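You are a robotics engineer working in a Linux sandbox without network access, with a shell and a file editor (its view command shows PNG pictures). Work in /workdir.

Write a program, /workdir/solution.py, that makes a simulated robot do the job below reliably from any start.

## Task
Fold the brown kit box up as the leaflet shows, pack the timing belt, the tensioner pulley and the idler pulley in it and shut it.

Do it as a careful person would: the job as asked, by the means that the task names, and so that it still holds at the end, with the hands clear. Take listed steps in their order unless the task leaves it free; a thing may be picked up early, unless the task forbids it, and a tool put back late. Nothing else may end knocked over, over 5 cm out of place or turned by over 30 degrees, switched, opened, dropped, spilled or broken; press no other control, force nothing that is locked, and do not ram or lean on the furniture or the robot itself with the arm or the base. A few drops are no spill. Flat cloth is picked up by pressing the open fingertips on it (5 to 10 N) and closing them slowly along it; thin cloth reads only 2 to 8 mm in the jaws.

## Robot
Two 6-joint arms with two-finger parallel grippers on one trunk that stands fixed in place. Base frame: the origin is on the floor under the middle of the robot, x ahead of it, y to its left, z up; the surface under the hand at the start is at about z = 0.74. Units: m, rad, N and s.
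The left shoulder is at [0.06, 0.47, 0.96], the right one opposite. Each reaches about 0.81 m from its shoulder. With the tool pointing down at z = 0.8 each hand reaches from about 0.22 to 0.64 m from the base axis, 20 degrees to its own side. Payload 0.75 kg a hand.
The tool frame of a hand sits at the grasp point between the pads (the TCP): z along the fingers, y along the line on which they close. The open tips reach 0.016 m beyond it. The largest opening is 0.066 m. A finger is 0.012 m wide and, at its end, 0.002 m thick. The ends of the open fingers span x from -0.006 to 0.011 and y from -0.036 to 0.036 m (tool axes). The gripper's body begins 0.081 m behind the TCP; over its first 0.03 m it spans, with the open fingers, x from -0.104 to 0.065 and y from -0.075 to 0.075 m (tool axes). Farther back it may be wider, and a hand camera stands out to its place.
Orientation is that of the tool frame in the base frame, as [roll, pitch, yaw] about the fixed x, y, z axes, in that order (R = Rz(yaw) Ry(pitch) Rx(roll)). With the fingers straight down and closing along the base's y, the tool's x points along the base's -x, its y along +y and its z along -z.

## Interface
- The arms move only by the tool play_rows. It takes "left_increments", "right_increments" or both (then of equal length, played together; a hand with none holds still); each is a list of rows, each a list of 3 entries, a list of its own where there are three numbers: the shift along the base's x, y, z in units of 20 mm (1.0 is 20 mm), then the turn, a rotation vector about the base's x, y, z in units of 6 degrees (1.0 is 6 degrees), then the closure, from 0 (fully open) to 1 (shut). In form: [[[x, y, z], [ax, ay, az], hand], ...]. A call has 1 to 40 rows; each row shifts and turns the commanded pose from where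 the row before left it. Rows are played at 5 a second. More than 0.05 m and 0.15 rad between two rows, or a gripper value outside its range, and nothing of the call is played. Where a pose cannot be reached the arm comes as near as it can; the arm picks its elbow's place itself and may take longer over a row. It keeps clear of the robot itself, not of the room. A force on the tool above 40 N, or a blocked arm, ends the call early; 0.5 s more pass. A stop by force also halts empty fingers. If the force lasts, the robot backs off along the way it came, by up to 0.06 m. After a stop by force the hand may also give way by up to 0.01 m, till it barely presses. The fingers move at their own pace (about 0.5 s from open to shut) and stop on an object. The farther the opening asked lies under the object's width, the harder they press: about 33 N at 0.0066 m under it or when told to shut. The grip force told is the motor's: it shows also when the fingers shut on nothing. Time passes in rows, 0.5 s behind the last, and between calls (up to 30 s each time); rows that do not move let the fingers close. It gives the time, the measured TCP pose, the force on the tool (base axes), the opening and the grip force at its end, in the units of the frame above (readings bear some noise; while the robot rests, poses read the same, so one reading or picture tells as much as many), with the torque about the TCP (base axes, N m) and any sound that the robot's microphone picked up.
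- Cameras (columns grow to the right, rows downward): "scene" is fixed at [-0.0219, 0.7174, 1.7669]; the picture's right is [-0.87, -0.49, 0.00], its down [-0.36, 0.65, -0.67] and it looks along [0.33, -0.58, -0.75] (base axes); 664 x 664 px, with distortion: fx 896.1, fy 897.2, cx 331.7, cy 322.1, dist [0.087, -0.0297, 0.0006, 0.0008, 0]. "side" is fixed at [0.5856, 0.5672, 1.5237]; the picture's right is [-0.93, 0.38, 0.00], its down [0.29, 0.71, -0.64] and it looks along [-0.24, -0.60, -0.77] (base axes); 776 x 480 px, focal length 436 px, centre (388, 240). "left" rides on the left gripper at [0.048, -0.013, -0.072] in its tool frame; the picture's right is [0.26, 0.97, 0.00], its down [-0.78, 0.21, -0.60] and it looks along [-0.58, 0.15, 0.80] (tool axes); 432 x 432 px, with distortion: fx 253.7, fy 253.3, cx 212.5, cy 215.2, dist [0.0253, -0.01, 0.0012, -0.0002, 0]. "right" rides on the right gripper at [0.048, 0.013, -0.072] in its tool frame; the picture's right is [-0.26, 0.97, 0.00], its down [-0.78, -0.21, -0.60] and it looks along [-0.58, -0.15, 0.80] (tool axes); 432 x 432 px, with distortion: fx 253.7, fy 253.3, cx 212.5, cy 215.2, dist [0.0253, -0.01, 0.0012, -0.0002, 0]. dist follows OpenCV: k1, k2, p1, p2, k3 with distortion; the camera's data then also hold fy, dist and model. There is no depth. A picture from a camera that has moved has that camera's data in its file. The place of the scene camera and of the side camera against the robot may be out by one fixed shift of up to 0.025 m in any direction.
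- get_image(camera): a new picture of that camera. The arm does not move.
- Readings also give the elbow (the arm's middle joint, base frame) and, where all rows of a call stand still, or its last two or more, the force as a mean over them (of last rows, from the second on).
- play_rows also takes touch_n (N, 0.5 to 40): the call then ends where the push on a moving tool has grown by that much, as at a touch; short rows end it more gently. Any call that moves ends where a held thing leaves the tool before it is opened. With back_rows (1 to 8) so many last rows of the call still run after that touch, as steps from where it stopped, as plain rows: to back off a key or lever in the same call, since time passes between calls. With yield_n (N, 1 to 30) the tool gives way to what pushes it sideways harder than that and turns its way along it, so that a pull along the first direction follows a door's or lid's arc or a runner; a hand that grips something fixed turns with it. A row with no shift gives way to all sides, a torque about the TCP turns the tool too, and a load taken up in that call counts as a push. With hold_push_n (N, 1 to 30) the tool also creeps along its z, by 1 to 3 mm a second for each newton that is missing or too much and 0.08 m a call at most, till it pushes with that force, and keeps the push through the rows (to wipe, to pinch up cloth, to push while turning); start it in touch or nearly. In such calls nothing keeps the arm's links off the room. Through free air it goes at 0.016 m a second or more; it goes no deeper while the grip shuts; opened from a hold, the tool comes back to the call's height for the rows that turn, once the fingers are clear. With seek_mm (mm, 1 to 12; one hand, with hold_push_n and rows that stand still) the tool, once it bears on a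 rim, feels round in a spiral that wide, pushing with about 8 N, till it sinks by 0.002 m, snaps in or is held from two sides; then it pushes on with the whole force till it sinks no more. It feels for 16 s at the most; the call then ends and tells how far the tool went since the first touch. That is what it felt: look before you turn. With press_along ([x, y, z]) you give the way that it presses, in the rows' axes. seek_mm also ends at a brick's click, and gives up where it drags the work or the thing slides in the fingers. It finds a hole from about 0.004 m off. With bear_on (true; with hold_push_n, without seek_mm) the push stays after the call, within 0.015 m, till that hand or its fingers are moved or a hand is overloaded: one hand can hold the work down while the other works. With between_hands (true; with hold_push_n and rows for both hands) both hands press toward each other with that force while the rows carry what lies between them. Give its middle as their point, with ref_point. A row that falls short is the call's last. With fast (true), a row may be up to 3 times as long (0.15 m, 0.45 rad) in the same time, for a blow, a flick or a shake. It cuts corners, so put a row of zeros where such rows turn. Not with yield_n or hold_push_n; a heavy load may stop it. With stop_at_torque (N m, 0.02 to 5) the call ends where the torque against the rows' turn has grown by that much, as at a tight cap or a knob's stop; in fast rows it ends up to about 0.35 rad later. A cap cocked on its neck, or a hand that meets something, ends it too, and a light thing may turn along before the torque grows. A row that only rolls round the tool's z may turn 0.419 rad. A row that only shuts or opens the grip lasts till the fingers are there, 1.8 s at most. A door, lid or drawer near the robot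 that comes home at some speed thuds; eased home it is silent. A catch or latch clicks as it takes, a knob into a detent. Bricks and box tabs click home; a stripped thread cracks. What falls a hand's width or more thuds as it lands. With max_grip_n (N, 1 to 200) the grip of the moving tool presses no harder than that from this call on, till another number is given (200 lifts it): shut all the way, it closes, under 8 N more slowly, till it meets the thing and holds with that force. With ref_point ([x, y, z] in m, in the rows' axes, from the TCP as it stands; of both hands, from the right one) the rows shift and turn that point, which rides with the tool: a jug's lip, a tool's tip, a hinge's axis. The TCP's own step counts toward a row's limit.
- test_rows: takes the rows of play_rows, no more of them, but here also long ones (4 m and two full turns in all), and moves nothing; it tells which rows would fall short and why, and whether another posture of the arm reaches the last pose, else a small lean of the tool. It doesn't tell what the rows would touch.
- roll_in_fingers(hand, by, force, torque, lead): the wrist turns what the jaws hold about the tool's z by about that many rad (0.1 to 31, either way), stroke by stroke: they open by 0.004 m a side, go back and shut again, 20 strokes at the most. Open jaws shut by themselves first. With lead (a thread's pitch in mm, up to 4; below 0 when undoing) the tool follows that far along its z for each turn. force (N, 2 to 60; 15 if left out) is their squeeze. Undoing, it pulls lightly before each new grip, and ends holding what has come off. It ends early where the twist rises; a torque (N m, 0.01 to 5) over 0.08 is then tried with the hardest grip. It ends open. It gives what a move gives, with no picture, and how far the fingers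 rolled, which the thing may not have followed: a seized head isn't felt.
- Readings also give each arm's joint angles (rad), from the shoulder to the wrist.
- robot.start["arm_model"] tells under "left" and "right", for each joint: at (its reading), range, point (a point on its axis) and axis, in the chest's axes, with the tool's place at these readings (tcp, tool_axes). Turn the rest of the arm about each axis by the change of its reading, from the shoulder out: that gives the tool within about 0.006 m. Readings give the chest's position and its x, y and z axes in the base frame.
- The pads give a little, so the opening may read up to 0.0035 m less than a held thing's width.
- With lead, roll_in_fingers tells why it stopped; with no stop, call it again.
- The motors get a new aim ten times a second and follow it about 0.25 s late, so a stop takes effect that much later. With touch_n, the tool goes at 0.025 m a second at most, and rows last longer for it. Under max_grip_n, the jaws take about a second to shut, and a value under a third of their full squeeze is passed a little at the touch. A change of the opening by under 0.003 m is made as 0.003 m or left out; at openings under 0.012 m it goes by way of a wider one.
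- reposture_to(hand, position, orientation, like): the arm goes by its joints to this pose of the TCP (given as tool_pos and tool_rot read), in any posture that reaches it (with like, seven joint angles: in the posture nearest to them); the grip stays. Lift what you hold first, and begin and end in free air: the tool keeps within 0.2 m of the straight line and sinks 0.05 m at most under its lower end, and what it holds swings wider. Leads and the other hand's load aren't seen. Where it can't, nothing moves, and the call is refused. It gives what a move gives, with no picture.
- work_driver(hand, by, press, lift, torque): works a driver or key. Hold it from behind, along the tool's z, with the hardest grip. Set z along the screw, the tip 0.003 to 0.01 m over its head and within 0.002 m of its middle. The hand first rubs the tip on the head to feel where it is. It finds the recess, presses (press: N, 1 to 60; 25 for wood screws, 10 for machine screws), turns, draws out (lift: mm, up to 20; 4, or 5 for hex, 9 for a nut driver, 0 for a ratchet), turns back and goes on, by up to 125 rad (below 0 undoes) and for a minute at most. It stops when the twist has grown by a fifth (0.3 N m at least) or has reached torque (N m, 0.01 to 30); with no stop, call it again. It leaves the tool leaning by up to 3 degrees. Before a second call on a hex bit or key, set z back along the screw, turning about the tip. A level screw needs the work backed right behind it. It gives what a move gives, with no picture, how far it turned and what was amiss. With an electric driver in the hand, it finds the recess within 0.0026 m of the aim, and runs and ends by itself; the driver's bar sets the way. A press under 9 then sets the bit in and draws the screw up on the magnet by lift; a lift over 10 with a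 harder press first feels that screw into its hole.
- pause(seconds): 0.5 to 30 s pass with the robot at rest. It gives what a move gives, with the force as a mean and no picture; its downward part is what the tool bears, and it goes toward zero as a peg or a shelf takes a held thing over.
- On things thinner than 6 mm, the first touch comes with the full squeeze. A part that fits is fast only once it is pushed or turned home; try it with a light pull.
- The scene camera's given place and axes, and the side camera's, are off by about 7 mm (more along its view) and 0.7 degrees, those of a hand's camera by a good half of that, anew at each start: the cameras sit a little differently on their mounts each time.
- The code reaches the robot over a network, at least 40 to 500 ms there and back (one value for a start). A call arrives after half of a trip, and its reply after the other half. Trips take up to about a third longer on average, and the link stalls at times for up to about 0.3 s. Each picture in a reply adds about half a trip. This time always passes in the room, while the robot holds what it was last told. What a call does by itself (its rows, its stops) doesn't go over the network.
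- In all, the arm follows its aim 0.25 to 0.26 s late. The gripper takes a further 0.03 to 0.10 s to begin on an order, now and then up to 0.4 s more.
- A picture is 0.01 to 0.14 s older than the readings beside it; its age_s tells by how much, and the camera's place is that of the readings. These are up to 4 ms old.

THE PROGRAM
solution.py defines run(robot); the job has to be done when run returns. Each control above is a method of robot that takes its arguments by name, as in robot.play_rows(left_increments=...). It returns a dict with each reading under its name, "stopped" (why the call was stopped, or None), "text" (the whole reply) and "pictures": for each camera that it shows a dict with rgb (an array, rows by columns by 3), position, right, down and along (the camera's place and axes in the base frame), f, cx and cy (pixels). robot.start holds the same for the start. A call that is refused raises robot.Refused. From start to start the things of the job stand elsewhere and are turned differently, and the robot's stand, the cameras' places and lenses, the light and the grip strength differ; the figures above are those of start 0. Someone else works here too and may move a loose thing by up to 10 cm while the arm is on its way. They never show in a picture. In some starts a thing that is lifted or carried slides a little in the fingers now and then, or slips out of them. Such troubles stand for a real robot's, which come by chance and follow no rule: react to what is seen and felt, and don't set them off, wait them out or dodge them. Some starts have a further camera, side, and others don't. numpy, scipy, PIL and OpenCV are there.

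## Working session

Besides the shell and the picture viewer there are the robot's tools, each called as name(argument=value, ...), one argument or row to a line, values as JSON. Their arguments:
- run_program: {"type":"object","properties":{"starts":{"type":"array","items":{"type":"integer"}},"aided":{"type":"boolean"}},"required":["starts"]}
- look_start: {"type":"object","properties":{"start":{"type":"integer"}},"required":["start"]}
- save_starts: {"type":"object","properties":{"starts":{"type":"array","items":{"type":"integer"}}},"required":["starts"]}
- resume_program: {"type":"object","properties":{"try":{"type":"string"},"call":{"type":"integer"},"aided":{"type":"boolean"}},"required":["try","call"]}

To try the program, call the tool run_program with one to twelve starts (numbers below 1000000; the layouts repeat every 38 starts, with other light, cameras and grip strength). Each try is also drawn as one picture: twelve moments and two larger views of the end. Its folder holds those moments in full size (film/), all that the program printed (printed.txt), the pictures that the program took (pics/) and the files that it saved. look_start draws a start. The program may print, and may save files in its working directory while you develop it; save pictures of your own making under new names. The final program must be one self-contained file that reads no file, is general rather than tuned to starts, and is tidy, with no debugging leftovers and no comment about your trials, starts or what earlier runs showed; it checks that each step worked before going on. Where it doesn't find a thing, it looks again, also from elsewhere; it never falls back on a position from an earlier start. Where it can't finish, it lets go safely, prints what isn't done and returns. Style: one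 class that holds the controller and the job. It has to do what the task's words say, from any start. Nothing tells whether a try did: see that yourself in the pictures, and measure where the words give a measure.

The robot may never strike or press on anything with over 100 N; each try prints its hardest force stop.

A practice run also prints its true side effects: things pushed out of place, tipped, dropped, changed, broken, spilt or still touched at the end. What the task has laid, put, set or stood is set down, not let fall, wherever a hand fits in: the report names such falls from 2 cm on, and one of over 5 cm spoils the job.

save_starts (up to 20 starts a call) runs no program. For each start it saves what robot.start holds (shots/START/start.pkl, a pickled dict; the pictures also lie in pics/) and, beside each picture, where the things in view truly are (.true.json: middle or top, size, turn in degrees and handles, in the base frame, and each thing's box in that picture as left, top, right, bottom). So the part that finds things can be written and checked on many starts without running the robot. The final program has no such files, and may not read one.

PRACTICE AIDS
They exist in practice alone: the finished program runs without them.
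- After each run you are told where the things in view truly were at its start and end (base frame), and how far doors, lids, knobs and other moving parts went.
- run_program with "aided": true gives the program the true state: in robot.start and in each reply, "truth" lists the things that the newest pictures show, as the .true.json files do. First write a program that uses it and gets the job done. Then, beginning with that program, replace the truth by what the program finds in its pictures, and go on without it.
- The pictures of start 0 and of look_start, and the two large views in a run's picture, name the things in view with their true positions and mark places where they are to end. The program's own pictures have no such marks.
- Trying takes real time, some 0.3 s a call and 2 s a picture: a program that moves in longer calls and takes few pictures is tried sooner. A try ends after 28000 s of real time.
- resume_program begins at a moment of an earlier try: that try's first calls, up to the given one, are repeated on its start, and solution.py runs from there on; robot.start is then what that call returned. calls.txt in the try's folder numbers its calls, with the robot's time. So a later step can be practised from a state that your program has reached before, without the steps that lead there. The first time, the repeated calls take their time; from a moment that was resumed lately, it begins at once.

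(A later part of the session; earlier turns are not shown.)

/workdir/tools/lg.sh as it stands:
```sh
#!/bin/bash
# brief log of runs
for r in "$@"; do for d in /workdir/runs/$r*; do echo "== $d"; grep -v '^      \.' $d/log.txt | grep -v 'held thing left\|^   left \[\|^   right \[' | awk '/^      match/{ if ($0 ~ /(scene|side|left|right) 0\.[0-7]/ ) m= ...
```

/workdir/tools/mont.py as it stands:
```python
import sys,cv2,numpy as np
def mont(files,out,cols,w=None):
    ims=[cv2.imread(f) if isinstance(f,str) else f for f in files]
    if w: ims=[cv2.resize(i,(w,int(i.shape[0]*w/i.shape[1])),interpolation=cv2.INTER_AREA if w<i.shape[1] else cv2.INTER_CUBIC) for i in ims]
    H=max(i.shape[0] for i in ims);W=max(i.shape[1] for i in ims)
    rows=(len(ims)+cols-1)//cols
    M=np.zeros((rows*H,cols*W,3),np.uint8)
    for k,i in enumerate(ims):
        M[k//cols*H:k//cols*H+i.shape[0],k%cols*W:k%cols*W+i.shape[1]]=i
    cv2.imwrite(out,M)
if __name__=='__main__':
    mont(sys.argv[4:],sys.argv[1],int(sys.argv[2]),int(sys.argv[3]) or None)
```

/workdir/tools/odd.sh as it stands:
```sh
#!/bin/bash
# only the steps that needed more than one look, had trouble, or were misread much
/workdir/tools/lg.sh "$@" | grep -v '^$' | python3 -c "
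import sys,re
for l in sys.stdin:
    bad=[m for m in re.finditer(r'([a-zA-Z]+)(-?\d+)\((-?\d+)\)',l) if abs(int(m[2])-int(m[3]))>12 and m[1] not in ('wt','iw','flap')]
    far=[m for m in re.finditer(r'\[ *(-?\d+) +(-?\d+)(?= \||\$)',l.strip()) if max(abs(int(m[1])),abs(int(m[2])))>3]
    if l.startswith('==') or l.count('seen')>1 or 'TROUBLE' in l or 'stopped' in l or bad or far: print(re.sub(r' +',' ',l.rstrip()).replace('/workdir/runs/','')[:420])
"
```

run_program(
  starts=[684,690,712,719,693,698,717,724],
  aided=true,
)

```text
start 684: the program ran to its end; ended at 1119 s after 518 calls; force stops 0; side effects: none; picture: runs/082_start684/film.png
truly, at the start (base frame, m): brown kit box middle [0.476, 0.014, 0.741], turned -170.0 degrees; timing belt middle [0.411, 0.346, 0.751], turned -13.0 degrees; brown kit box inside top [0.476, 0.013, 0.743], turned -170.0 degrees; tensioner pulley middle [0.405, -0.452, 0.751], turned 7.0 degrees; idler pulley middle [0.509, -0.429, 0.751], turned -142.0 degrees; brown kit box right front ear middle [0.336, 0.108, 0.741], turned to -0.0 degrees (shut 90.0, open 0.0); brown kit box right side middle [0.357, -0.008, 0.741], turned to 0.0 degrees (shut 90.0, open 0.0); brown kit box front wall middle [0.455, 0.128, 0.741], turned to -0.0 degrees (shut 90.0, open 0.0); brown kit box wall top middle [0.45, 0.155, 0.741], turned to -0.0 degrees (shut 90.0, open 0.0); brown kit box inner wall middle [0.445, 0.182, 0.741], turned to 0.0 degrees (shut 90.0, open 0.0); brown kit box right back ear middle [0.379, -0.121, 0.741], turned to 0.0 degrees (shut 90.0, open 0.0); brown kit box right lid wing middle [0.409, -0.231, 0.741], turned to 0.0 degrees (shut 90.0, open 0.0); brown kit box back wall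 middle [0.497, -0.1, 0.741], turned to -0.0 degrees (shut 90.0, open 0.0); brown kit box left front ear middle [0.573, 0.152, 0.741], turned to -0.0 degrees (shut 90.0, open 0.0); brown kit box left side middle [0.595, 0.036, 0.741], turned to 0.0 degrees (shut 90.0, open 0.0); brown kit box lid middle [0.517, -0.208, 0.741], turned to 0.0 degrees (shut 90.0, open 0.0)
truly, at the end (base frame, m): brown kit box wall top middle [0.399, 0.087, 0.79], turned to 83.0 degrees (shut 90.0, open 0.0); brown kit box front wall middle [0.399, 0.09, 0.766], turned to 89.4 degrees (shut 90.0, open 0.0); brown kit box inner wall middle [0.399, 0.083, 0.767], turned to 96.1 degrees (shut 90.0, open 0.0); brown kit box lid middle [0.403, -0.006, 0.787], turned to 91.7 degrees (shut 90.0, open 0.0); brown kit box right lid wing middle [0.312, -0.007, 0.768], turned to 91.8 degrees (shut 90.0, open 0.0); brown kit box right side middle [0.306, -0.005, 0.766], turned to 90.2 degrees (shut 90.0, open 0.0); brown kit box left lid wing middle [0.495, 0.0, 0.768], turned to 87.8 degrees (shut 90.0, open 0.0); brown kit box left side middle [0.499, 0.003, 0.766], turned to 89.3 degrees (shut 90.0, open 0.0); brown kit box back wall middle [0.407, -0.093, 0.766], turned to 90.0 degrees (shut 90.0, open 0.0); box leaflet middle [0.766, -0.056, 0.873], turned -81.0 degrees
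truly, parts that move: brown kit box right front ear turns from 90 (shut) to 0 (open) degrees: -0 at the start, -75 to 139.9 on the way, 89.6 at the end; brown kit box right side turns from 90 (shut) to 0 (open) degrees: 0 at the start, 0 to 159.7 on the way, 90.2 at the end; brown kit box front wall turns from 90 (shut) to 0 (open) degrees: -0 at the start, -0.3 to 90.6 on the way, 89.4 at the end; brown kit box wall top turns from 90 (shut) to 0 (open) degrees: -0 at the start, -0 to 98.2 on the way, 83 at the end; brown kit box inner wall turns from 90 (shut) to 0 (open) degrees: 0 at the start, 0 to 104.9 on the way, 96.1 at the end; brown kit box right back ear turns from 90 (shut) to 0 (open) degrees: 0 at the start, -74.9 to 145.2 on the way, 89.6 at the end; brown kit box right lid wing turns from 90 (shut) to 0 (open) degrees: 0 at the start, 0 to 160 on the way, 91.8 at the end; brown kit box back wall turns from 90 (shut) to 0 (open) degrees: -0 at the start, -0.6 to 90.5 on the way, 90 at the end
The box is folded, packed and shut.
steps 26

start 690: the program ran to its end; ended at 1215 s after 526 calls; force stops 0; side effects: none; picture: runs/082_start690/film.png
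truly, at the start (base frame, m): brown kit box middle [0.412, 0.09, 0.741], turned -179.0 degrees; timing belt middle [0.415, 0.409, 0.751], turned 99.0 degrees; brown kit box inside top [0.412, 0.089, 0.743], turned -179.0 degrees; tensioner pulley middle [0.536, -0.352, 0.751], turned 179.0 degrees; idler pulley middle [0.369, -0.46, 0.751], turned 14.0 degrees; brown kit box lid flap middle [0.42, -0.242, 0.741], turned to 0.0 degrees (shut 90.0, open 0.0); brown kit box right lid wing middle [0.307, -0.142, 0.741], turned to 0.0 degrees (shut 90.0, open 0.0); brown kit box lid middle [0.417, -0.136, 0.741], turned to 0.0 degrees (shut 90.0, open 0.0); brown kit box right side middle [0.291, 0.087, 0.741], turned to 0.0 degrees (shut 90.0, open 0.0); brown kit box right back ear middle [0.294, -0.028, 0.741], turned to 0.0 degrees (shut 90.0, open 0.0); brown kit box left lid wing middle [0.528, -0.137, 0.741], turned to 0.0 degrees (shut 90.0, open 0.0); brown kit box back wall middle [0.415, -0.025, 0.741], turned to -0.0 degrees (shut 90.0, open 0.0); brown kit box right front ear middle [0.289, 0.205, 0.741], turned to -0.0 degrees (shut 90.0, open 0.0); brown kit box front wall middle [0.409, 0.206, 0.741], turned to -0.0 degrees (shut 90.0, open 0.0); brown kit box wall top middle [0.409, 0.233, 0.741], turned to -0.0 degrees (shut 90.0, open 0.0); brown kit box left back ear middle [0.535, -0.022, 0.741], turned to 0.0 degrees (shut 90.0, open 0.0)
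truly, at the end (base frame, m): brown kit box wall top middle [0.395, 0.079, 0.79], turned to 82.8 degrees (shut 90.0, open 0.0); brown kit box front wall middle [0.394, 0.082, 0.766], turned to 89.5 degrees (shut 90.0, open 0.0); brown kit box inner wall middle [0.395, 0.075, 0.767], turned to 96.3 degrees (shut 90.0, open 0.0); brown kit box lid flap middle [0.395, 0.07, 0.765], turned to 85.5 degrees (shut 90.0, open 0.0); brown kit box lid middle [0.399, -0.017, 0.787], turned to 94.2 degrees (shut 90.0, open 0.0); brown kit box right lid wing middle [0.307, -0.018, 0.768], turned to 90.9 degrees (shut 90.0, open 0.0); brown kit box right side middle [0.302, -0.014, 0.766], turned to 90.4 degrees (shut 90.0, open 0.0); brown kit box left lid wing middle [0.49, -0.01, 0.768], turned to 91.8 degrees (shut 90.0, open 0.0); brown kit box left side middle [0.495, -0.006, 0.766], turned to 89.8 degrees (shut 90.0, open 0.0); brown kit box back wall middle [0.403, -0.102, 0.766], turned to 87.5 degrees (shut 90.0, open 0.0); box leaflet middle [0.715, 0.069, 0.873], turned -89.0 degrees
truly, parts that move: brown kit box lid flap turns from 90 (shut) to 0 (open) degrees: 0 at the start, -5.4 to 112 on the way, 85.5 at the end; brown kit box right lid wing turns from 90 (shut) to 0 (open) degrees: 0 at the start, -0.5 to 154.8 on the way, 90.9 at the end; brown kit box lid turns from 90 (shut) to 0 (open) degrees: 0 at the start, -1.1 to 94.2 on the way, 94.2 at the end; brown kit box right side turns from 90 (shut) to 0 (open) degrees: 0 at the start, 0 to 154.9 on the way, 90.4 at the end; brown kit box right back ear turns from 90 (shut) to 0 (open) degrees: 0 at the start, -50.9 to 149.9 on the way, 89.4 at the end; brown kit box left lid wing turns from 90 (shut)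 to 0 (open) degrees: 0 at the start, 0 to 158 on the way, 91.8 at the end; brown kit box back wall turns from 90 (shut) to 0 (open) degrees: -0 at the start, -0.6 to 90.5 on the way, 87.5 at the end; brown kit box right front ear turns from 90 (shut) to 0 (open) degrees: -0 at the start, -59.8 to 139.8 on the way, 89.6 at the end
Trouble on the way to clear the bench: the tensioner pulley is no longer where it was.
The box is folded, packed and shut.
steps 26

start 712: the program ran to its end; ended at 1185 s after 523 calls; force stops 0; side effects: none; picture: runs/082_start712/film.png
truly, at the start (base frame, m): brown kit box middle [0.451, 0.019, 0.741], turned 179.0 degrees; timing belt middle [0.513, 0.352, 0.751], turned 62.0 degrees; brown kit box inside top [0.451, 0.017, 0.743], turned 179.0 degrees; tensioner pulley middle [0.412, -0.47, 0.751], turned -178.0 degrees; idler pulley middle [0.532, -0.422, 0.751], turned 115.0 degrees; brown kit box right side middle [0.331, 0.021, 0.741], turned to 0.0 degrees (shut 90.0, open 0.0); brown kit box right front ear middle [0.332, 0.138, 0.741], turned to -0.0 degrees (shut 90.0, open 0.0); brown kit box right lid wing middle [0.338, -0.209, 0.741], turned to 0.0 degrees (shut 90.0, open 0.0); brown kit box front wall middle [0.453, 0.135, 0.741], turned to -0.0 degrees (shut 90.0, open 0.0); brown kit box wall top middle [0.453, 0.162, 0.741], turned to -0.0 degrees (shut 90.0, open 0.0); brown kit box lid middle [0.448, -0.207, 0.741], turned to 0.0 degrees (shut 90.0, open 0.0); brown kit box right back ear middle [0.329, -0.095, 0.741], turned to 0.0 degrees (shut 90.0, open 0.0); brown kit box inner wall middle [0.453, 0.189, 0.741], turned to 0.0 degrees (shut 90.0, open 0.0); brown kit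 box lid flap middle [0.447, -0.313, 0.741], turned to 0.0 degrees (shut 90.0, open 0.0); brown kit box back wall middle [0.45, -0.097, 0.741], turned to -0.0 degrees (shut 90.0, open 0.0); brown kit box left side middle [0.572, 0.017, 0.741], turned to 0.0 degrees (shut 90.0, open 0.0)
truly, at the end (base frame, m): brown kit box wall top middle [0.395, 0.082, 0.79], turned to 81.8 degrees (shut 90.0, open 0.0); brown kit box front wall middle [0.395, 0.085, 0.766], turned to 89.5 degrees (shut 90.0, open 0.0); brown kit box inner wall middle [0.395, 0.078, 0.767], turned to 97.3 degrees (shut 90.0, open 0.0); brown kit box lid middle [0.398, -0.012, 0.787], turned to 91.8 degrees (shut 90.0, open 0.0); brown kit box right lid wing middle [0.308, -0.012, 0.768], turned to 93.4 degrees (shut 90.0, open 0.0); brown kit box right side middle [0.302, -0.01, 0.766], turned to 90.4 degrees (shut 90.0, open 0.0); brown kit box left lid wing middle [0.49, -0.005, 0.768], turned to 90.4 degrees (shut 90.0, open 0.0); brown kit box left side middle [0.495, -0.003, 0.766], turned to 89.3 degrees (shut 90.0, open 0.0); brown kit box back wall middle [0.402, -0.098, 0.766], turned to 89.9 degrees (shut 90.0, open 0.0)
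truly, parts that move: brown kit box right side turns from 90 (shut) to 0 (open) degrees: 0 at the start, 0 to 160.4 on the way, 90.4 at the end; brown kit box right front ear turns from 90 (shut) to 0 (open) degrees: -0 at the start, -77.4 to 139.9 on the way, 89.6 at the end; brown kit box right lid wing turns from 90 (shut) to 0 (open) degrees: 0 at the start, -0.5 to 159.6 on the way, 93.4 at the end; brown kit box front wall turns from 90 (shut) to 0 (open) degrees: -0 at the start, -0 to 90.6 on the way, 89.5 at the end; brown kit box wall top turns from 90 (shut) to 0 (open) degrees: -0 at the start, -0 to 98.4 on the way, 81.8 at the end; brown kit box lid turns from 90 (shut) to 0 (open) degrees: 0 at the start, -1.1 to 91.8 on the way, 91.8 at the end; brown kit box right back ear turns from 90 (shut) to 0 (open) degrees: 0 at the start, -77.3 to 150.2 on the way, 89.6 at the end; brown kit box inner wall turns from 90 (shut) to 0 (open) degrees: 0 at the start, 0 to 109 on the way, 97.3 at the end
The box is folded, packed and shut.
steps 26

start 719: the program ran to its end; ended at 1344 s after 621 calls; force stops 0; side effects: none; picture: runs/082_start719/film.png
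truly, at the start (base frame, m): brown kit box middle [0.432, 0.006, 0.741], turned 160.0 degrees; timing belt middle [0.56, 0.5, 0.751], turned -67.0 degrees; brown kit box inside top [0.431, 0.005, 0.743], turned 160.0 degrees; tensioner pulley middle [0.455, -0.364, 0.751], turned 130.0 degrees; idler pulley middle [0.634, -0.261, 0.751], turned -114.0 degrees; brown kit box lid middle [0.353, -0.206, 0.741], turned to 0.0 degrees (shut 90.0, open 0.0); brown kit box right side middle [0.319, 0.048, 0.741], turned to 0.0 degrees (shut 90.0, open 0.0); brown kit box right front ear middle [0.359, 0.158, 0.741], turned to -0.0 degrees (shut 90.0, open 0.0); brown kit box left lid wing middle [0.456, -0.247, 0.741], turned to 0.0 degrees (shut 90.0, open 0.0); brown kit box back wall middle [0.392, -0.102, 0.741], turned to -0.0 degrees (shut 90.0, open 0.0); brown kit box lid flap middle [0.316, -0.305, 0.741], turned to 0.0 degrees (shut 90.0, open 0.0); brown kit box right lid wing middle [0.248, -0.17, 0.741], turned to 0.0 degrees (shut 90.0, open 0.0); brown kit box left back ear middle [0.505, -0.143, 0.741], turned to 0.0 degrees (shut 90.0, open 0.0); brown kit box front wall middle [0.472, 0.115, 0.741], turned to -0.0 degrees (shut 90.0, open 0.0); brown kit box wall top middle [0.481, 0.141, 0.741], turned to -0.0 degrees (shut 90.0, open 0.0); brown kit box right back ear middle [0.279, -0.06, 0.741], turned to 0.0 degrees (shut 90.0, open 0.0)
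truly, at the end (base frame, m): brown kit box wall top middle [0.399, 0.09, 0.79], turned to 80.4 degrees (shut 90.0, open 0.0); brown kit box front wall middle [0.398, 0.094, 0.766], turned to 89.5 degrees (shut 90.0, open 0.0); brown kit box inner wall middle [0.399, 0.086, 0.767], turned to 98.7 degrees (shut 90.0, open 0.0); brown kit box lid middle [0.402, -0.003, 0.787], turned to 91.7 degrees (shut 90.0, open 0.0); brown kit box right lid wing middle [0.311, -0.004, 0.768], turned to 95.0 degrees (shut 90.0, open 0.0); brown kit box right side middle [0.305, -0.002, 0.766], turned to 90.0 degrees (shut 90.0, open 0.0); brown kit box left lid wing middle [0.494, 0.003, 0.768], turned to 89.9 degrees (shut 90.0, open 0.0); brown kit box left side middle [0.498, 0.005, 0.766], turned to 89.3 degrees (shut 90.0, open 0.0); brown kit box back wall middle [0.405, -0.09, 0.766], turned to 89.9 degrees (shut 90.0, open 0.0); box leaflet middle [0.76, 0.083, 0.873], turned -98.0 degrees
truly, parts that move: brown kit box lid turns from 90 (shut) to 0 (open) degrees: 0 at the start, -1.4 to 91.7 on the way, 91.7 at the end; brown kit box right side turns from 90 (shut) to 0 (open) degrees: 0 at the start, 0 to 160.2 on the way, 90 at the end; brown kit box right front ear turns from 90 (shut) to 0 (open) degrees: -0 at the start, -76.8 to 141 on the way, 89.6 at the end; brown kit box left lid wing turns from 90 (shut) to 0 (open) degrees: 0 at the start, 0 to 152.9 on the way, 89.9 at the end; brown kit box back wall turns from 90 (shut) to 0 (open) degrees: -0 at the start, -0.5 to 90.5 on the way, 89.9 at the end; brown kit box lid flap turns from 90 (shut) to 0 (open) degrees: 0 at the start, -1.1 to 111.7 on the way, 88.6 at the end; brown kit box right lid wing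 turns from 90 (shut) to 0 (open) degrees: 0 at the start, -0.3 to 161.9 on the way, 95 at the end; brown kit box left back ear turns from 90 (shut) to 0 (open) degrees: 0 at the start, -10.6 to 153.2 on the way, 89.6 at the end
Trouble on the way to pack the idler pulley: the idler pulley is no longer where it was.
The box is folded, packed and shut.
steps 26

start 693: the program ran to its end; ended at 1260 s after 588 calls; force stops 0; side effects: none; picture: runs/082_start693/film.png
truly, at the start (base frame, m): brown kit box middle [0.425, 0.013, 0.741], turned 27.0 degrees; timing belt middle [0.417, 0.412, 0.751], turned 21.0 degrees; brown kit box inside top [0.424, 0.014, 0.743], turned 27.0 degrees; tensioner pulley middle [0.523, -0.279, 0.751], turned -48.0 degrees; idler pulley middle [0.653, -0.186, 0.751], turned -81.0 degrees; brown kit box left front ear middle [0.371, -0.147, 0.741], turned to -0.0 degrees (shut 90.0, open 0.0); brown kit box back wall middle [0.372, 0.116, 0.741], turned to -0.0 degrees (shut 90.0, open 0.0); brown kit box left back ear middle [0.265, 0.06, 0.741], turned to 0.0 degrees (shut 90.0, open 0.0); brown kit box left side middle [0.317, -0.042, 0.741], turned to 0.0 degrees (shut 90.0, open 0.0); brown kit box lid middle [0.322, 0.214, 0.741], turned to -0.0 degrees (shut 90.0, open 0.0); brown kit box left lid wing middle [0.222, 0.167, 0.741], turned to 0.0 degrees (shut 90.0, open 0.0); brown kit box right back ear middle [0.48, 0.17, 0.741], turned to 0.0 degrees (shut 90.0, open 0.0); brown kit box front wall middle [0.477, -0.091, 0.741], turned to -0.0 degrees (shut 90.0, open 0.0); brown kit box wall top middle [0.49, -0.115, 0.741], turned to -0.0 degrees (shut 90.0, open 0.0); brown kit box inner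 wall middle [0.502, -0.139, 0.741], turned to 0.0 degrees (shut 90.0, open 0.0); brown kit box right lid wing middle [0.419, 0.267, 0.741], turned to 0.0 degrees (shut 90.0, open 0.0)
truly, at the end (base frame, m): brown kit box wall top middle [0.396, -0.083, 0.79], turned to 81.4 degrees (shut 90.0, open 0.0); brown kit box front wall middle [0.396, -0.086, 0.766], turned to 89.5 degrees (shut 90.0, open 0.0); brown kit box inner wall middle [0.396, -0.079, 0.767], turned to 97.6 degrees (shut 90.0, open 0.0); brown kit box lid middle [0.4, 0.011, 0.787], turned to 91.7 degrees (shut 90.0, open 0.0); brown kit box left lid wing middle [0.309, 0.012, 0.768], turned to 93.3 degrees (shut 90.0, open 0.0); brown kit box left side middle [0.303, 0.01, 0.766], turned to 90.2 degrees (shut 90.0, open 0.0); brown kit box right lid wing middle [0.491, 0.004, 0.768], turned to 90.8 degrees (shut 90.0, open 0.0); brown kit box right side middle [0.496, 0.002, 0.766], turned to 89.3 degrees (shut 90.0, open 0.0); brown kit box back wall middle [0.404, 0.097, 0.766], turned to 89.9 degrees (shut 90.0, open 0.0); box leaflet middle [0.742, 0.112, 0.873], turned -95.0 degrees
truly, parts that move: brown kit box left front ear turns from 90 (shut) to 0 (open) degrees: -0 at the start, -78.1 to 139.5 on the way, 89.6 at the end; brown kit box back wall turns from 90 (shut) to 0 (open) degrees: -0 at the start, -0.7 to 90.5 on the way, 89.9 at the end; brown kit box left back ear turns from 90 (shut) to 0 (open) degrees: 0 at the start, -78 to 149.1 on the way, 89.6 at the end; brown kit box left side turns from 90 (shut) to 0 (open) degrees: 0 at the start, 0 to 160.6 on the way, 90.2 at the end; brown kit box lid turns from 90 (shut) to 0 (open) degrees: -0 at the start, -1.1 to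 91.7 on the way, 91.7 at the end; brown kit box left lid wing turns from 90 (shut) to 0 (open) degrees: 0 at the start, 0 to 157.5 on the way, 93.3 at the end; brown kit box right back ear turns from 90 (shut) to 0 (open) degrees: 0 at the start, -12.1 to 153.1 on the way, 89.6 at the end; brown kit box front wall turns from 90 (shut) to 0 (open) degrees: -0 at the start, -0 to 90.5 on the way, 89.5 at the end
Trouble on the way to clear the bench: the idler pulley isn't in the jaws.
The box is folded, packed and shut.
steps 26

start 698: the program ran to its end; ended at 1178 s after 521 calls; force stops 0; side effects: none; picture: runs/082_start698/film.png
truly, at the start (base frame, m): brown kit box middle [0.427, -0.13, 0.741], turned -1.0 degrees; timing belt middle [0.65, 0.316, 0.751], turned 164.0 degrees; brown kit box inside top [0.428, -0.128, 0.743], turned -1.0 degrees; tensioner pulley middle [0.504, -0.461, 0.751], turned -132.0 degrees; idler pulley middle [0.365, -0.394, 0.751], turned 67.0 degrees; brown kit box left back ear middle [0.308, -0.013, 0.741], turned to 0.0 degrees (shut 90.0, open 0.0); brown kit box left lid wing middle [0.319, 0.101, 0.741], turned to 0.0 degrees (shut 90.0, open 0.0); brown kit box back wall middle [0.429, -0.014, 0.741], turned to -0.0 degrees (shut 90.0, open 0.0); brown kit box lid middle [0.43, 0.096, 0.741], turned to 0.0 degrees (shut 90.0, open 0.0); brown kit box left side middle [0.307, -0.129, 0.741], turned to 0.0 degrees (shut 90.0, open 0.0); brown kit box lid flap middle [0.431, 0.202, 0.741], turned to 0.0 degrees (shut 90.0, open 0.0); brown kit box right back ear middle [0.549, -0.016, 0.741], turned to 0.0 degrees (shut 90.0, open 0.0); brown kit box right lid wing middle [0.541, 0.099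, 0.741], turned to 0.0 degrees (shut 90.0, open 0.0); brown kit box right side middle [0.548, -0.131, 0.741], turned to 0.0 degrees (shut 90.0, open 0.0); brown kit box left front ear middle [0.306, -0.246, 0.741], turned to -0.0 degrees (shut 90.0, open 0.0); brown kit box inner wall middle [0.426, -0.3, 0.741], turned to 0.0 degrees (shut 90.0, open 0.0)
truly, at the end (base frame, m): brown kit box wall top middle [0.396, -0.09, 0.79], turned to 82.5 degrees (shut 90.0, open 0.0); brown kit box front wall middle [0.396, -0.093, 0.766], turned to 89.5 degrees (shut 90.0, open 0.0); brown kit box inner wall middle [0.396, -0.086, 0.767], turned to 96.6 degrees (shut 90.0, open 0.0); brown kit box lid flap middle [0.396, -0.082, 0.765], turned to 85.6 degrees (shut 90.0, open 0.0); brown kit box lid middle [0.4, 0.006, 0.787], turned to 94.1 degrees (shut 90.0, open 0.0); brown kit box left lid wing middle [0.31, 0.007, 0.768], turned to 94.0 degrees (shut 90.0, open 0.0); brown kit box left side middle [0.304, 0.003, 0.766], turned to 90.4 degrees (shut 90.0, open 0.0); brown kit box right lid wing middle [0.492, -0.002, 0.768], turned to 90.1 degrees (shut 90.0, open 0.0); brown kit box right side middle [0.497, -0.006, 0.766], turned to 89.6 degrees (shut 90.0, open 0.0); brown kit box back wall middle [0.405, 0.091, 0.766], turned to 87.5 degrees (shut 90.0, open 0.0); box leaflet middle [0.784, -0.021, 0.873], turned -101.0 degrees
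truly, parts that move: brown kit box left back ear turns from 90 (shut) to 0 (open) degrees: 0 at the start, -77.9 to 150.8 on the way, 89.4 at the end; brown kit box left lid wing turns from 90 (shut) to 0 (open) degrees: 0 at the start, -0.2 to 158.8 on the way, 94 at the end; brown kit box back wall turns from 90 (shut) to 0 (open) degrees: -0 at the start, -0.6 to 90.5 on the way, 87.5 at the end; brown kit box lid turns from 90 (shut) to 0 (open) degrees: 0 at the start, -1.1 to 94.1 on the way, 94.1 at the end; brown kit box left side turns from 90 (shut) to 0 (open) degrees: 0 at the start, 0 to 160.6 on the way, 90.4 at the end; brown kit box lid flap turns from 90 (shut) to 0 (open) degrees: 0 at the start, -4.7 to 112.2 on the way, 85.6 at the end; brown kit box right back ear turns from 90 (shut) to 0 (open) degrees: 0 at the start, -17.3 to 151.4 on the way, 89.4 at the end; brown kit box right lid wing turns from 90 (shut) to 0 (open) degrees: 0 at the start, 0 to 152 on the way, 90.1 at the end
The box is folded, packed and shut.
steps 26

start 717: the program ran to its end; ended at 1223 s after 599 calls; force stops 0; side effects: none; picture: runs/082_start717/film.png
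truly, at the start (base frame, m): brown kit box middle [0.441, -0.081, 0.741], turned 26.0 degrees; timing belt middle [0.644, 0.442, 0.751], turned -99.0 degrees; brown kit box inside top [0.441, -0.079, 0.743], turned 26.0 degrees; tensioner pulley middle [0.301, -0.341, 0.751], turned 129.0 degrees; idler pulley middle [0.605, -0.296, 0.751], turned -113.0 degrees; brown kit box lid middle [0.343, 0.123, 0.741], turned to 0.0 degrees (shut 90.0, open 0.0); brown kit box left lid wing middle [0.242, 0.077, 0.741], turned to 0.0 degrees (shut 90.0, open 0.0); brown kit box back wall middle [0.391, 0.023, 0.741], turned to -0.0 degrees (shut 90.0, open 0.0); brown kit box lid flap middle [0.296, 0.218, 0.741], turned to 0.0 degrees (shut 90.0, open 0.0); brown kit box right lid wing middle [0.441, 0.174, 0.741], turned to 0.0 degrees (shut 90.0, open 0.0); brown kit box left back ear middle [0.283, -0.03, 0.741], turned to 0.0 degrees (shut 90.0, open 0.0); brown kit box right back ear middle [0.5, 0.075, 0.741], turned to 0.0 degrees (shut 90.0, open 0.0); brown kit box left front ear middle [0.384, -0.239, 0.741], turned to -0.0 degrees (shut 90.0, open 0.0); brown kit box left side middle [0.333, -0.133, 0.741], turned to 0.0 degrees (shut 90.0, open 0.0); brown kit box front wall middle [0.492, -0.185, 0.741], turned to -0.0 degrees (shut 90.0, open 0.0); brown kit box wall top middle [0.504, -0.21, 0.741], turned to -0.0 degrees (shut 90.0, open 0.0)
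truly, at the end (base frame, m): brown kit box wall top middle [0.391, -0.081, 0.79], turned to 82.6 degrees (shut 90.0, open 0.0); brown kit box front wall middle [0.391, -0.085, 0.766], turned to 89.4 degrees (shut 90.0, open 0.0); brown kit box inner wall middle [0.392, -0.077, 0.767], turned to 96.4 degrees (shut 90.0, open 0.0); brown kit box lid flap middle [0.392, -0.074, 0.766], turned to 88.9 degrees (shut 90.0, open 0.0); brown kit box lid middle [0.396, 0.012, 0.788], turned to 91.3 degrees (shut 90.0, open 0.0); brown kit box left lid wing middle [0.303, 0.013, 0.769], turned to 89.6 degrees (shut 90.0, open 0.0); brown kit box left side middle [0.299, 0.011, 0.766], turned to 90.1 degrees (shut 90.0, open 0.0); brown kit box right lid wing middle [0.488, 0.005, 0.769], turned to 87.8 degrees (shut 90.0, open 0.0); brown kit box right side middle [0.492, 0.003, 0.766], turned to 89.3 degrees (shut 90.0, open 0.0); brown kit box back wall middle [0.399, 0.099, 0.766], turned to 90.0 degrees (shut 90.0, open 0.0); box leaflet middle [0.749, 0.063, 0.873], turned -91.0 degrees
truly, parts that move: brown kit box lid turns from 90 (shut) to 0 (open) degrees: 0 at the start, -1.1 to 91.3 on the way, 91.3 at the end; brown kit box left lid wing turns from 90 (shut) to 0 (open) degrees: 0 at the start, 0 to 152.5 on the way, 89.6 at the end; brown kit box back wall turns from 90 (shut) to 0 (open) degrees: -0 at the start, -0.6 to 90.5 on the way, 90 at the end; brown kit box lid flap turns from 90 (shut) to 0 (open) degrees: 0 at the start, -7.2 to 110.5 on the way, 88.9 at the end; brown kit box right lid wing turns from 90 (shut) to 0 (open) degrees: 0 at the start, -0.5 to 149.8 on the way, 87.8 at the end; brown kit box left back ear turns from 90 (shut) to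 0 (open) degrees: 0 at the start, -76.9 to 145.2 on the way, 89.6 at the end; brown kit box right back ear turns from 90 (shut) to 0 (open) degrees: 0 at the start, -18.6 to 152.4 on the way, 89.6 at the end; brown kit box left front ear turns from 90 (shut) to 0 (open) degrees: -0 at the start, -76.9 to 139.6 on the way, 89.6 at the end
Trouble on the way to pack the timing belt: the timing belt is no longer where it was.
The box is folded, packed and shut.
steps 26

start 724: the program ran to its end; ended at 1152 s after 526 calls; force stops 0; side effects: none; picture: runs/082_start724/film.png
truly, at the start (base frame, m): brown kit box middle [0.447, -0.045, 0.741], turned -6.0 degrees; timing belt middle [0.485, 0.386, 0.751], turned 173.0 degrees; brown kit box inside top [0.447, -0.043, 0.743], turned -6.0 degrees; tensioner pulley middle [0.649, -0.363, 0.751], turned 113.0 degrees; idler pulley middle [0.515, -0.373, 0.751], turned 180.0 degrees; brown kit box left back ear middle [0.34, 0.083, 0.741], turned to 0.0 degrees (shut 90.0, open 0.0); brown kit box wall top middle [0.431, -0.187, 0.741], turned to -0.0 degrees (shut 90.0, open 0.0); brown kit box inner wall middle [0.428, -0.214, 0.741], turned to 0.0 degrees (shut 90.0, open 0.0); brown kit box front wall middle [0.434, -0.16, 0.741], turned to -0.0 degrees (shut 90.0, open 0.0); brown kit box left lid wing middle [0.362, 0.196, 0.741], turned to 0.0 degrees (shut 90.0, open 0.0); brown kit box left front ear middle [0.314, -0.148, 0.741], turned to -0.0 degrees (shut 90.0, open 0.0); brown kit box back wall middle [0.46, 0.07, 0.741], turned to -0.0 degrees (shut 90.0, open 0.0); brown kit box left side middle [0.327, -0.031, 0.741], turned to 0.0 degrees (shut 90.0, open 0.0);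 brown kit box lid middle [0.472, 0.18, 0.741], turned to 0.0 degrees (shut 90.0, open 0.0); brown kit box right front ear middle [0.553, -0.175, 0.741], turned to -0.0 degrees (shut 90.0, open 0.0); brown kit box lid flap middle [0.484, 0.286, 0.741], turned to 0.0 degrees (shut 90.0, open 0.0)
truly, at the end (base frame, m): brown kit box wall top middle [0.395, -0.086, 0.79], turned to 82.2 degrees (shut 90.0, open 0.0); brown kit box front wall middle [0.395, -0.089, 0.766], turned to 89.5 degrees (shut 90.0, open 0.0); brown kit box inner wall middle [0.395, -0.082, 0.767], turned to 96.9 degrees (shut 90.0, open 0.0); brown kit box lid flap middle [0.395, -0.077, 0.765], turned to 85.9 degrees (shut 90.0, open 0.0); brown kit box lid middle [0.398, 0.01, 0.787], turned to 93.9 degrees (shut 90.0, open 0.0); brown kit box left lid wing middle [0.307, 0.01, 0.768], turned to 94.9 degrees (shut 90.0, open 0.0); brown kit box left side middle [0.301, 0.006, 0.766], turned to 90.4 degrees (shut 90.0, open 0.0); brown kit box right lid wing middle [0.489, 0.004, 0.768], turned to 90.7 degrees (shut 90.0, open 0.0); brown kit box right side middle [0.494, 0.0, 0.766], turned to 89.5 degrees (shut 90.0, open 0.0); brown kit box back wall middle [0.4, 0.095, 0.766], turned to 87.8 degrees (shut 90.0, open 0.0)
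truly, parts that move: brown kit box left back ear turns from 90 (shut) to 0 (open) degrees: 0 at the start, -75.3 to 148.6 on the way, 89.5 at the end; brown kit box wall top turns from 90 (shut) to 0 (open) degrees: -0 at the start, -0 to 98.3 on the way, 82.2 at the end; brown kit box inner wall turns from 90 (shut) to 0 (open) degrees: 0 at the start, 0 to 110 on the way, 96.9 at the end; brown kit box front wall turns from 90 (shut) to 0 (open) degrees: -0 at the start, -0 to 90.6 on the way, 89.5 at the end; brown kit box left lid wing turns from 90 (shut) to 0 (open) degrees: 0 at the start, -0.5 to 162.3 on the way, 94.9 at the end; brown kit box left front ear turns from 90 (shut) to 0 (open) degrees: -0 at the start, -75.3 to 140.3 on the way, 89.6 at the end; brown kit box back wall turns from 90 (shut) to 0 (open) degrees: -0 at the start, -0.7 to 90.5 on the way, 87.8 at the end; brown kit box left side turns from 90 (shut) to 0 (open) degrees: 0 at the start, 0 to 159.8 on the way, 90.4 at the end
The box is folded, packed and shut.
steps 26
```

```bash
cd /workdir && for d in runs/082_*; do echo -n "$d: "; grep -A3 '^   inside' $d/log.txt | grep match | awk '{printf "%s %s; ", $2, $5}'; echo; done; tools/odd.sh 082 | cut -c1-260; python3 tools/mont.py v/a.png 4 300 runs/082_*/inside.png
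```

```text
runs/082_start684: timing 0.96; tensioner 0.83; idler 0.92; 
runs/082_start690: timing 0.96; tensioner 0.84; idler 0.94; 
runs/082_start693: timing 0.83; tensioner 0.85; idler 0.91; 
runs/082_start698: timing 0.86; tensioner 0.85; idler 0.93; 
runs/082_start712: timing 0.97; tensioner 0.85; idler 0.94; 
runs/082_start717: timing 0.82; tensioner 0.84; idler 0.94; 
runs/082_start719: timing 0.95; tensioner 0.85; idler 0.91; 
runs/082_start724: timing 0.87; tensioner 0.84; idler 0.91; 
== 082_start684
== 082_start690
2 clear_bench t=77 | low pulley:right:0.06 | TROUBLE the tensioner pulley is no longer where it was ['clear_bench:1431', 'set_aside:1423', 'transfer:1354'] | seen [0 0 0] [ 0 -1 | seen [0 0 0] [0 0
== 082_start693
2 clear_bench t=86 | low pulley:right:0.37 pulley:scene:0.33 pulley:side:0.10 pulley:right:0.76 | TROUBLE the idler pulley isn't in the jaws ['clear_bench:1431', 'set_aside:1423', 'transfer:1361'] | seen [0 0 0] [0 0 | low pulley:right:0.00 pulley:scene:0.37 p
3 <lambda> t=198 | seen [-12 0 9] [0 0 | seen [-1 -2 1] [0 1
== 082_start698
== 082_start712
19 turn_wing[1] t=760 | seen [-1 3 0] bw42 lid4 wF82 [-2 -4
== 082_start717
3 <lambda> t=144 | seen [-6 -7 10] [0 0 | seen [-5 1 3] [0 0
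8 pick_up_ear[1] t=359 | seen [0 0 0] feF4 [0 0 | seen [-3 3 0] feF4 [0 2 | seen [2 0 0] feF28 [-1 0
23 pack timing belt t=994 | low belt:left:0.55 | TROUBLE the timing belt is no longer where it was ['pack:1463', 'put_in:1441', 'transfer:1354'] | seen [0 0 0] bw36 lid10 [-1 0 | seen [0 0 0] bw36 lid10(7) [-1 0
== 082_start719
3 <lambda> t=136 | seen [-9 -2 7] [-1 1 | seen [1 1 1] [-1 -1
25 pack idler pulley t=1081 | low pulley:right:0.04 | TROUBLE the idler pulley is no longer where it was ['pack:1463', 'put_in:1441', 'transfer:1354'] | seen [0 0 0] bw39 lid4 [ 0 -1 | seen [-1 -1 1] bw41(38) lid2(7) [ 0 -1 | seen [0 0 0] bw42(38) lid2(7) [ 0 
== 082_start724
8 pick_up_ear[1] t=289 | seen [2 1 1] feF4 [-1 0 | seen [-4 3 0] feF2 [-1 1 | seen [ 3 -1 1] feF28 [-1 1
```

View /workdir/v/a.png

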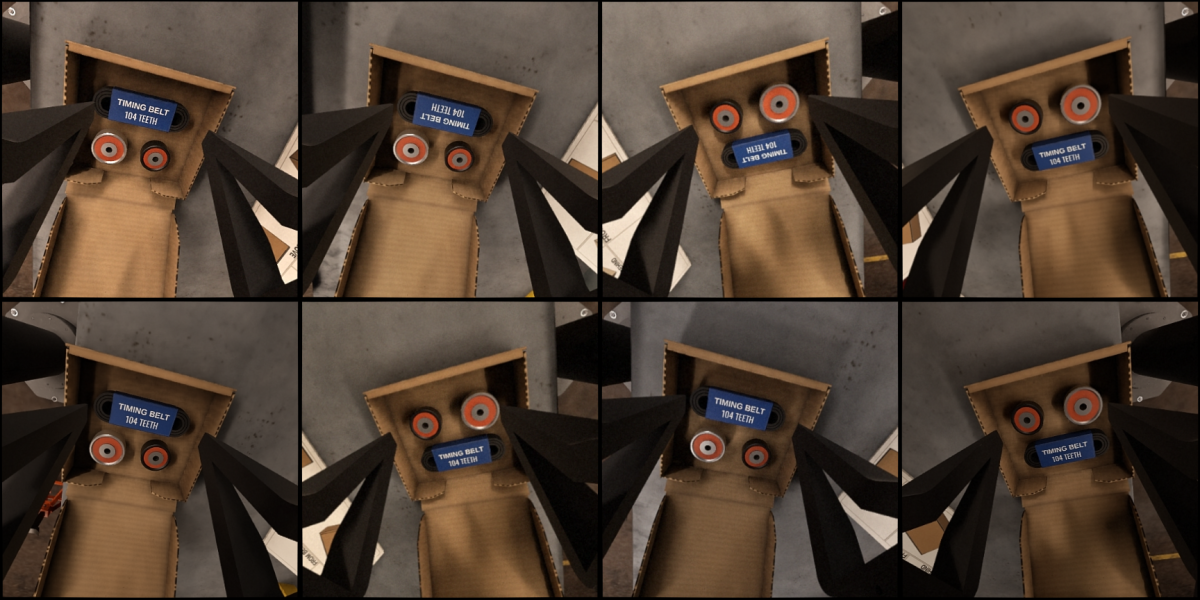

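```bash
cd /workdir && wc -l src/* && cat src/70_job.py src/99_run.py && cat mk.py
```

```text
  184 src/00_head.py
  166 src/10_arm.py
  218 src/20_cam.py
   82 src/25_track.py
   69 src/27_items.py
  126 src/30_touch.py
  465 src/40_fold.py
  153 src/50_pack.py
  106 src/70_job.py
  109 src/90_dev.py
    4 src/99_run.py
 1682 total

    # -------------------------------------------------------------------- the job

    def achieve(self, aim, done, step, *args, watch=(), touched=(), tries=3):
        """Does a step and looks at the box, till that shows the step done or, with nothing to show, it ran through."""
        for _ in range(tries):
            former, through = dict(self.folds), True
            try:
                step(*args)
            except self.mishaps as trouble:
                print(f"Trouble on the way to {aim}: {trouble}.")
                self.let_go()
                through = False
            expected, pictures = dict(self.folds), self.overlook()
            self.fit_box(pictures, former, watch, touched)
            if watch and not done():
                self.folds = expected
                self.fit_box(pictures[:-len(self.fixed)] + self.overlook(again=True), former, watch, touched)
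            if done() if done else through:
                return
        raise Trouble(f"could not {aim}")

    def fold(self, panel, least, step, *args, **options):
        """Does a step till a panel stands at an angle of at least so many degrees."""
        def attempt():
            if self.folds["front wall"] < 8 and not self.is_at(self.bench_pose(), 3):
                self.place_blank()
            step(*args)

        name = panel if isinstance(panel, str) else ("near " if panel[1] == NEAR else "far ") + panel[0]
        self.achieve(f"fold the {name}", lambda: self.folds[panel] >= least, attempt, watch=(panel,), **options)

    def is_at(self, pose, latitude=1):
        return np.all(np.abs(self.box - pose) < np.multiply((0.01, 0.012, 0.05), latitude))

    def is_rolled(self):
        return self.folds["front wall"] > 82 and self.folds["wall top"] + self.folds["inner wall"] > 140

    def is_shut(self):
        return self.folds["back wall"] > 82 and self.folds["back wall"] + self.folds["lid"] > 176

    def place_blank(self):
        if not self.is_at(self.bench_pose()):
            gains = iter((1, 1.2, 1.6, 2, 2, 2, 2, 2))
            self.achieve("slide the blank into place", lambda: self.is_at(self.bench_pose()),
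                         lambda: self.slide_blank(next(gains)), tries=8)

    def lay_out(self):
        """Makes room on the bench, brings the blank within reach of both hands and calibrates them on it."""
        for hand in HANDS:
            self.reset(hand)
        self.achieve("find the blank", None, self.survey, 0.19)
        self.achieve("clear the bench", None, self.clear_bench, tries=10)
        self.place_blank()
        self.achieve("measure the blank", None, self.survey, 0.10)

    def fold_tray(self):
        """The leaflet's steps 2 to 5: sides, ears, front wall, and the inner wall with its tabs."""
        for k in (NEAR, FAR):
            ears = ("front ear", k), ("back ear", k)
            self.fold(ears[0], 14, self.pick_up_ear, k, tries=6)
            self.fold(("side", k), 14, self.lift_side, k, touched=ears[:1])
            self.fold(("side", k), 76, self.sweep_side, k, touched=ears)
        for k in (FAR, NEAR):
            self.fold(("front ear", k), 68, self.turn_ear, k)
        for k in (FAR, NEAR):
            self.fold(("back ear", k), 68, self.sweep_ear, k)
        self.fold("front wall", 8, self.lift_front)
        self.achieve("lock the front wall", lambda: self.clicks >= 2, self.lock_front,
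                     watch=("front wall", "wall top", "inner wall"), tries=4)
        self.locked.update(ROLLED)
        self.folds.update(ROLLED)

    def fold_lid(self):
        """The leaflet's steps 6 and 7: back wall, wings and flap."""
        self.fold("back wall", 28, self.raise_back, touched=("lid",))
        for k in (NEAR, FAR):
            self.fold(("wing", k), 65, self.turn_wing, k)
        for k in (FAR, NEAR):
            try:
                self.fold(("wing", k), 87, self.pinch_wing, k, tries=2)
            except Trouble:
                self.fold(("wing", k), 80, self.pinch_wing, k, tries=2)
        self.fold("flap", 52, self.bend_flap)

    def fill(self):
        for name in PARTS:
            self.achieve(f"pack the {name}", lambda: name in self.packed, self.pack, name,
                         touched=("back wall", "lid"), tries=12)

    def shut(self):
        self.achieve("shut the lid", self.is_shut, self.shut_lid, watch=("back wall", "lid", "flap"))

    def work(self):
        """Does the whole job, or lets go and tells what is left."""
        stages = [("laying the blank out", self.lay_out), ("folding the sides, ears and front wall", self.fold_tray),
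                  ("folding the back wall, wings and flap", self.fold_lid), ("packing the parts", self.fill),
                  ("shutting the lid", self.shut)]
        for done, (_, stage) in enumerate(stages):
            try:
                stage()
            except self.mishaps as trouble:
                self.let_go()
                print(f"Gave up: {trouble}. Not done: {'; '.join(name for name, _ in stages[done:])}.")
                return
        print("The box is folded, packed and shut.")


def run(robot):
    KitBoxJob(robot).work()
#!/usr/bin/env python3
"""mk.py final | [from=RUN:TAG] [exp=FILE] [CHEAT=True] [STOP=n]"""
import sys,glob,pickle,zlib,base64
src=''.join(open(f).read() for f in sorted(glob.glob('/workdir/src/[0-8]*.py')))
if sys.argv[1:]==['final']:
    src+=open('/workdir/src/99_run.py').read()
else:
    src+=open('/workdir/src/90_dev.py').read()
    for a in sys.argv[1:]:
        k,v=a.split('=')
        if k=='exp': src+=open(v).read()
        elif k=='from':
            r,tag=v.split(':'); r=glob.glob(f'/workdir/runs/{r}*')[0]
            t,st=pickle.load(open(f'{r}/state_{tag}.pkl','rb'))
            src+='\nSTATE=%r\n'%base64.b64encode(zlib.compress(pickle.dumps(st)))
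            L=[l.split() for l in open(f'{r}/calls.txt')]
            print('resume',r.split('/')[-1],[l[0] for l in L if l[3]=='pause' and abs(float(l[1])-t)<0.15])
        else: src+=f'\n{k}={v}\n'
open('/workdir/solution.py','w').write(src); compile(src,'solution.py','exec')
```

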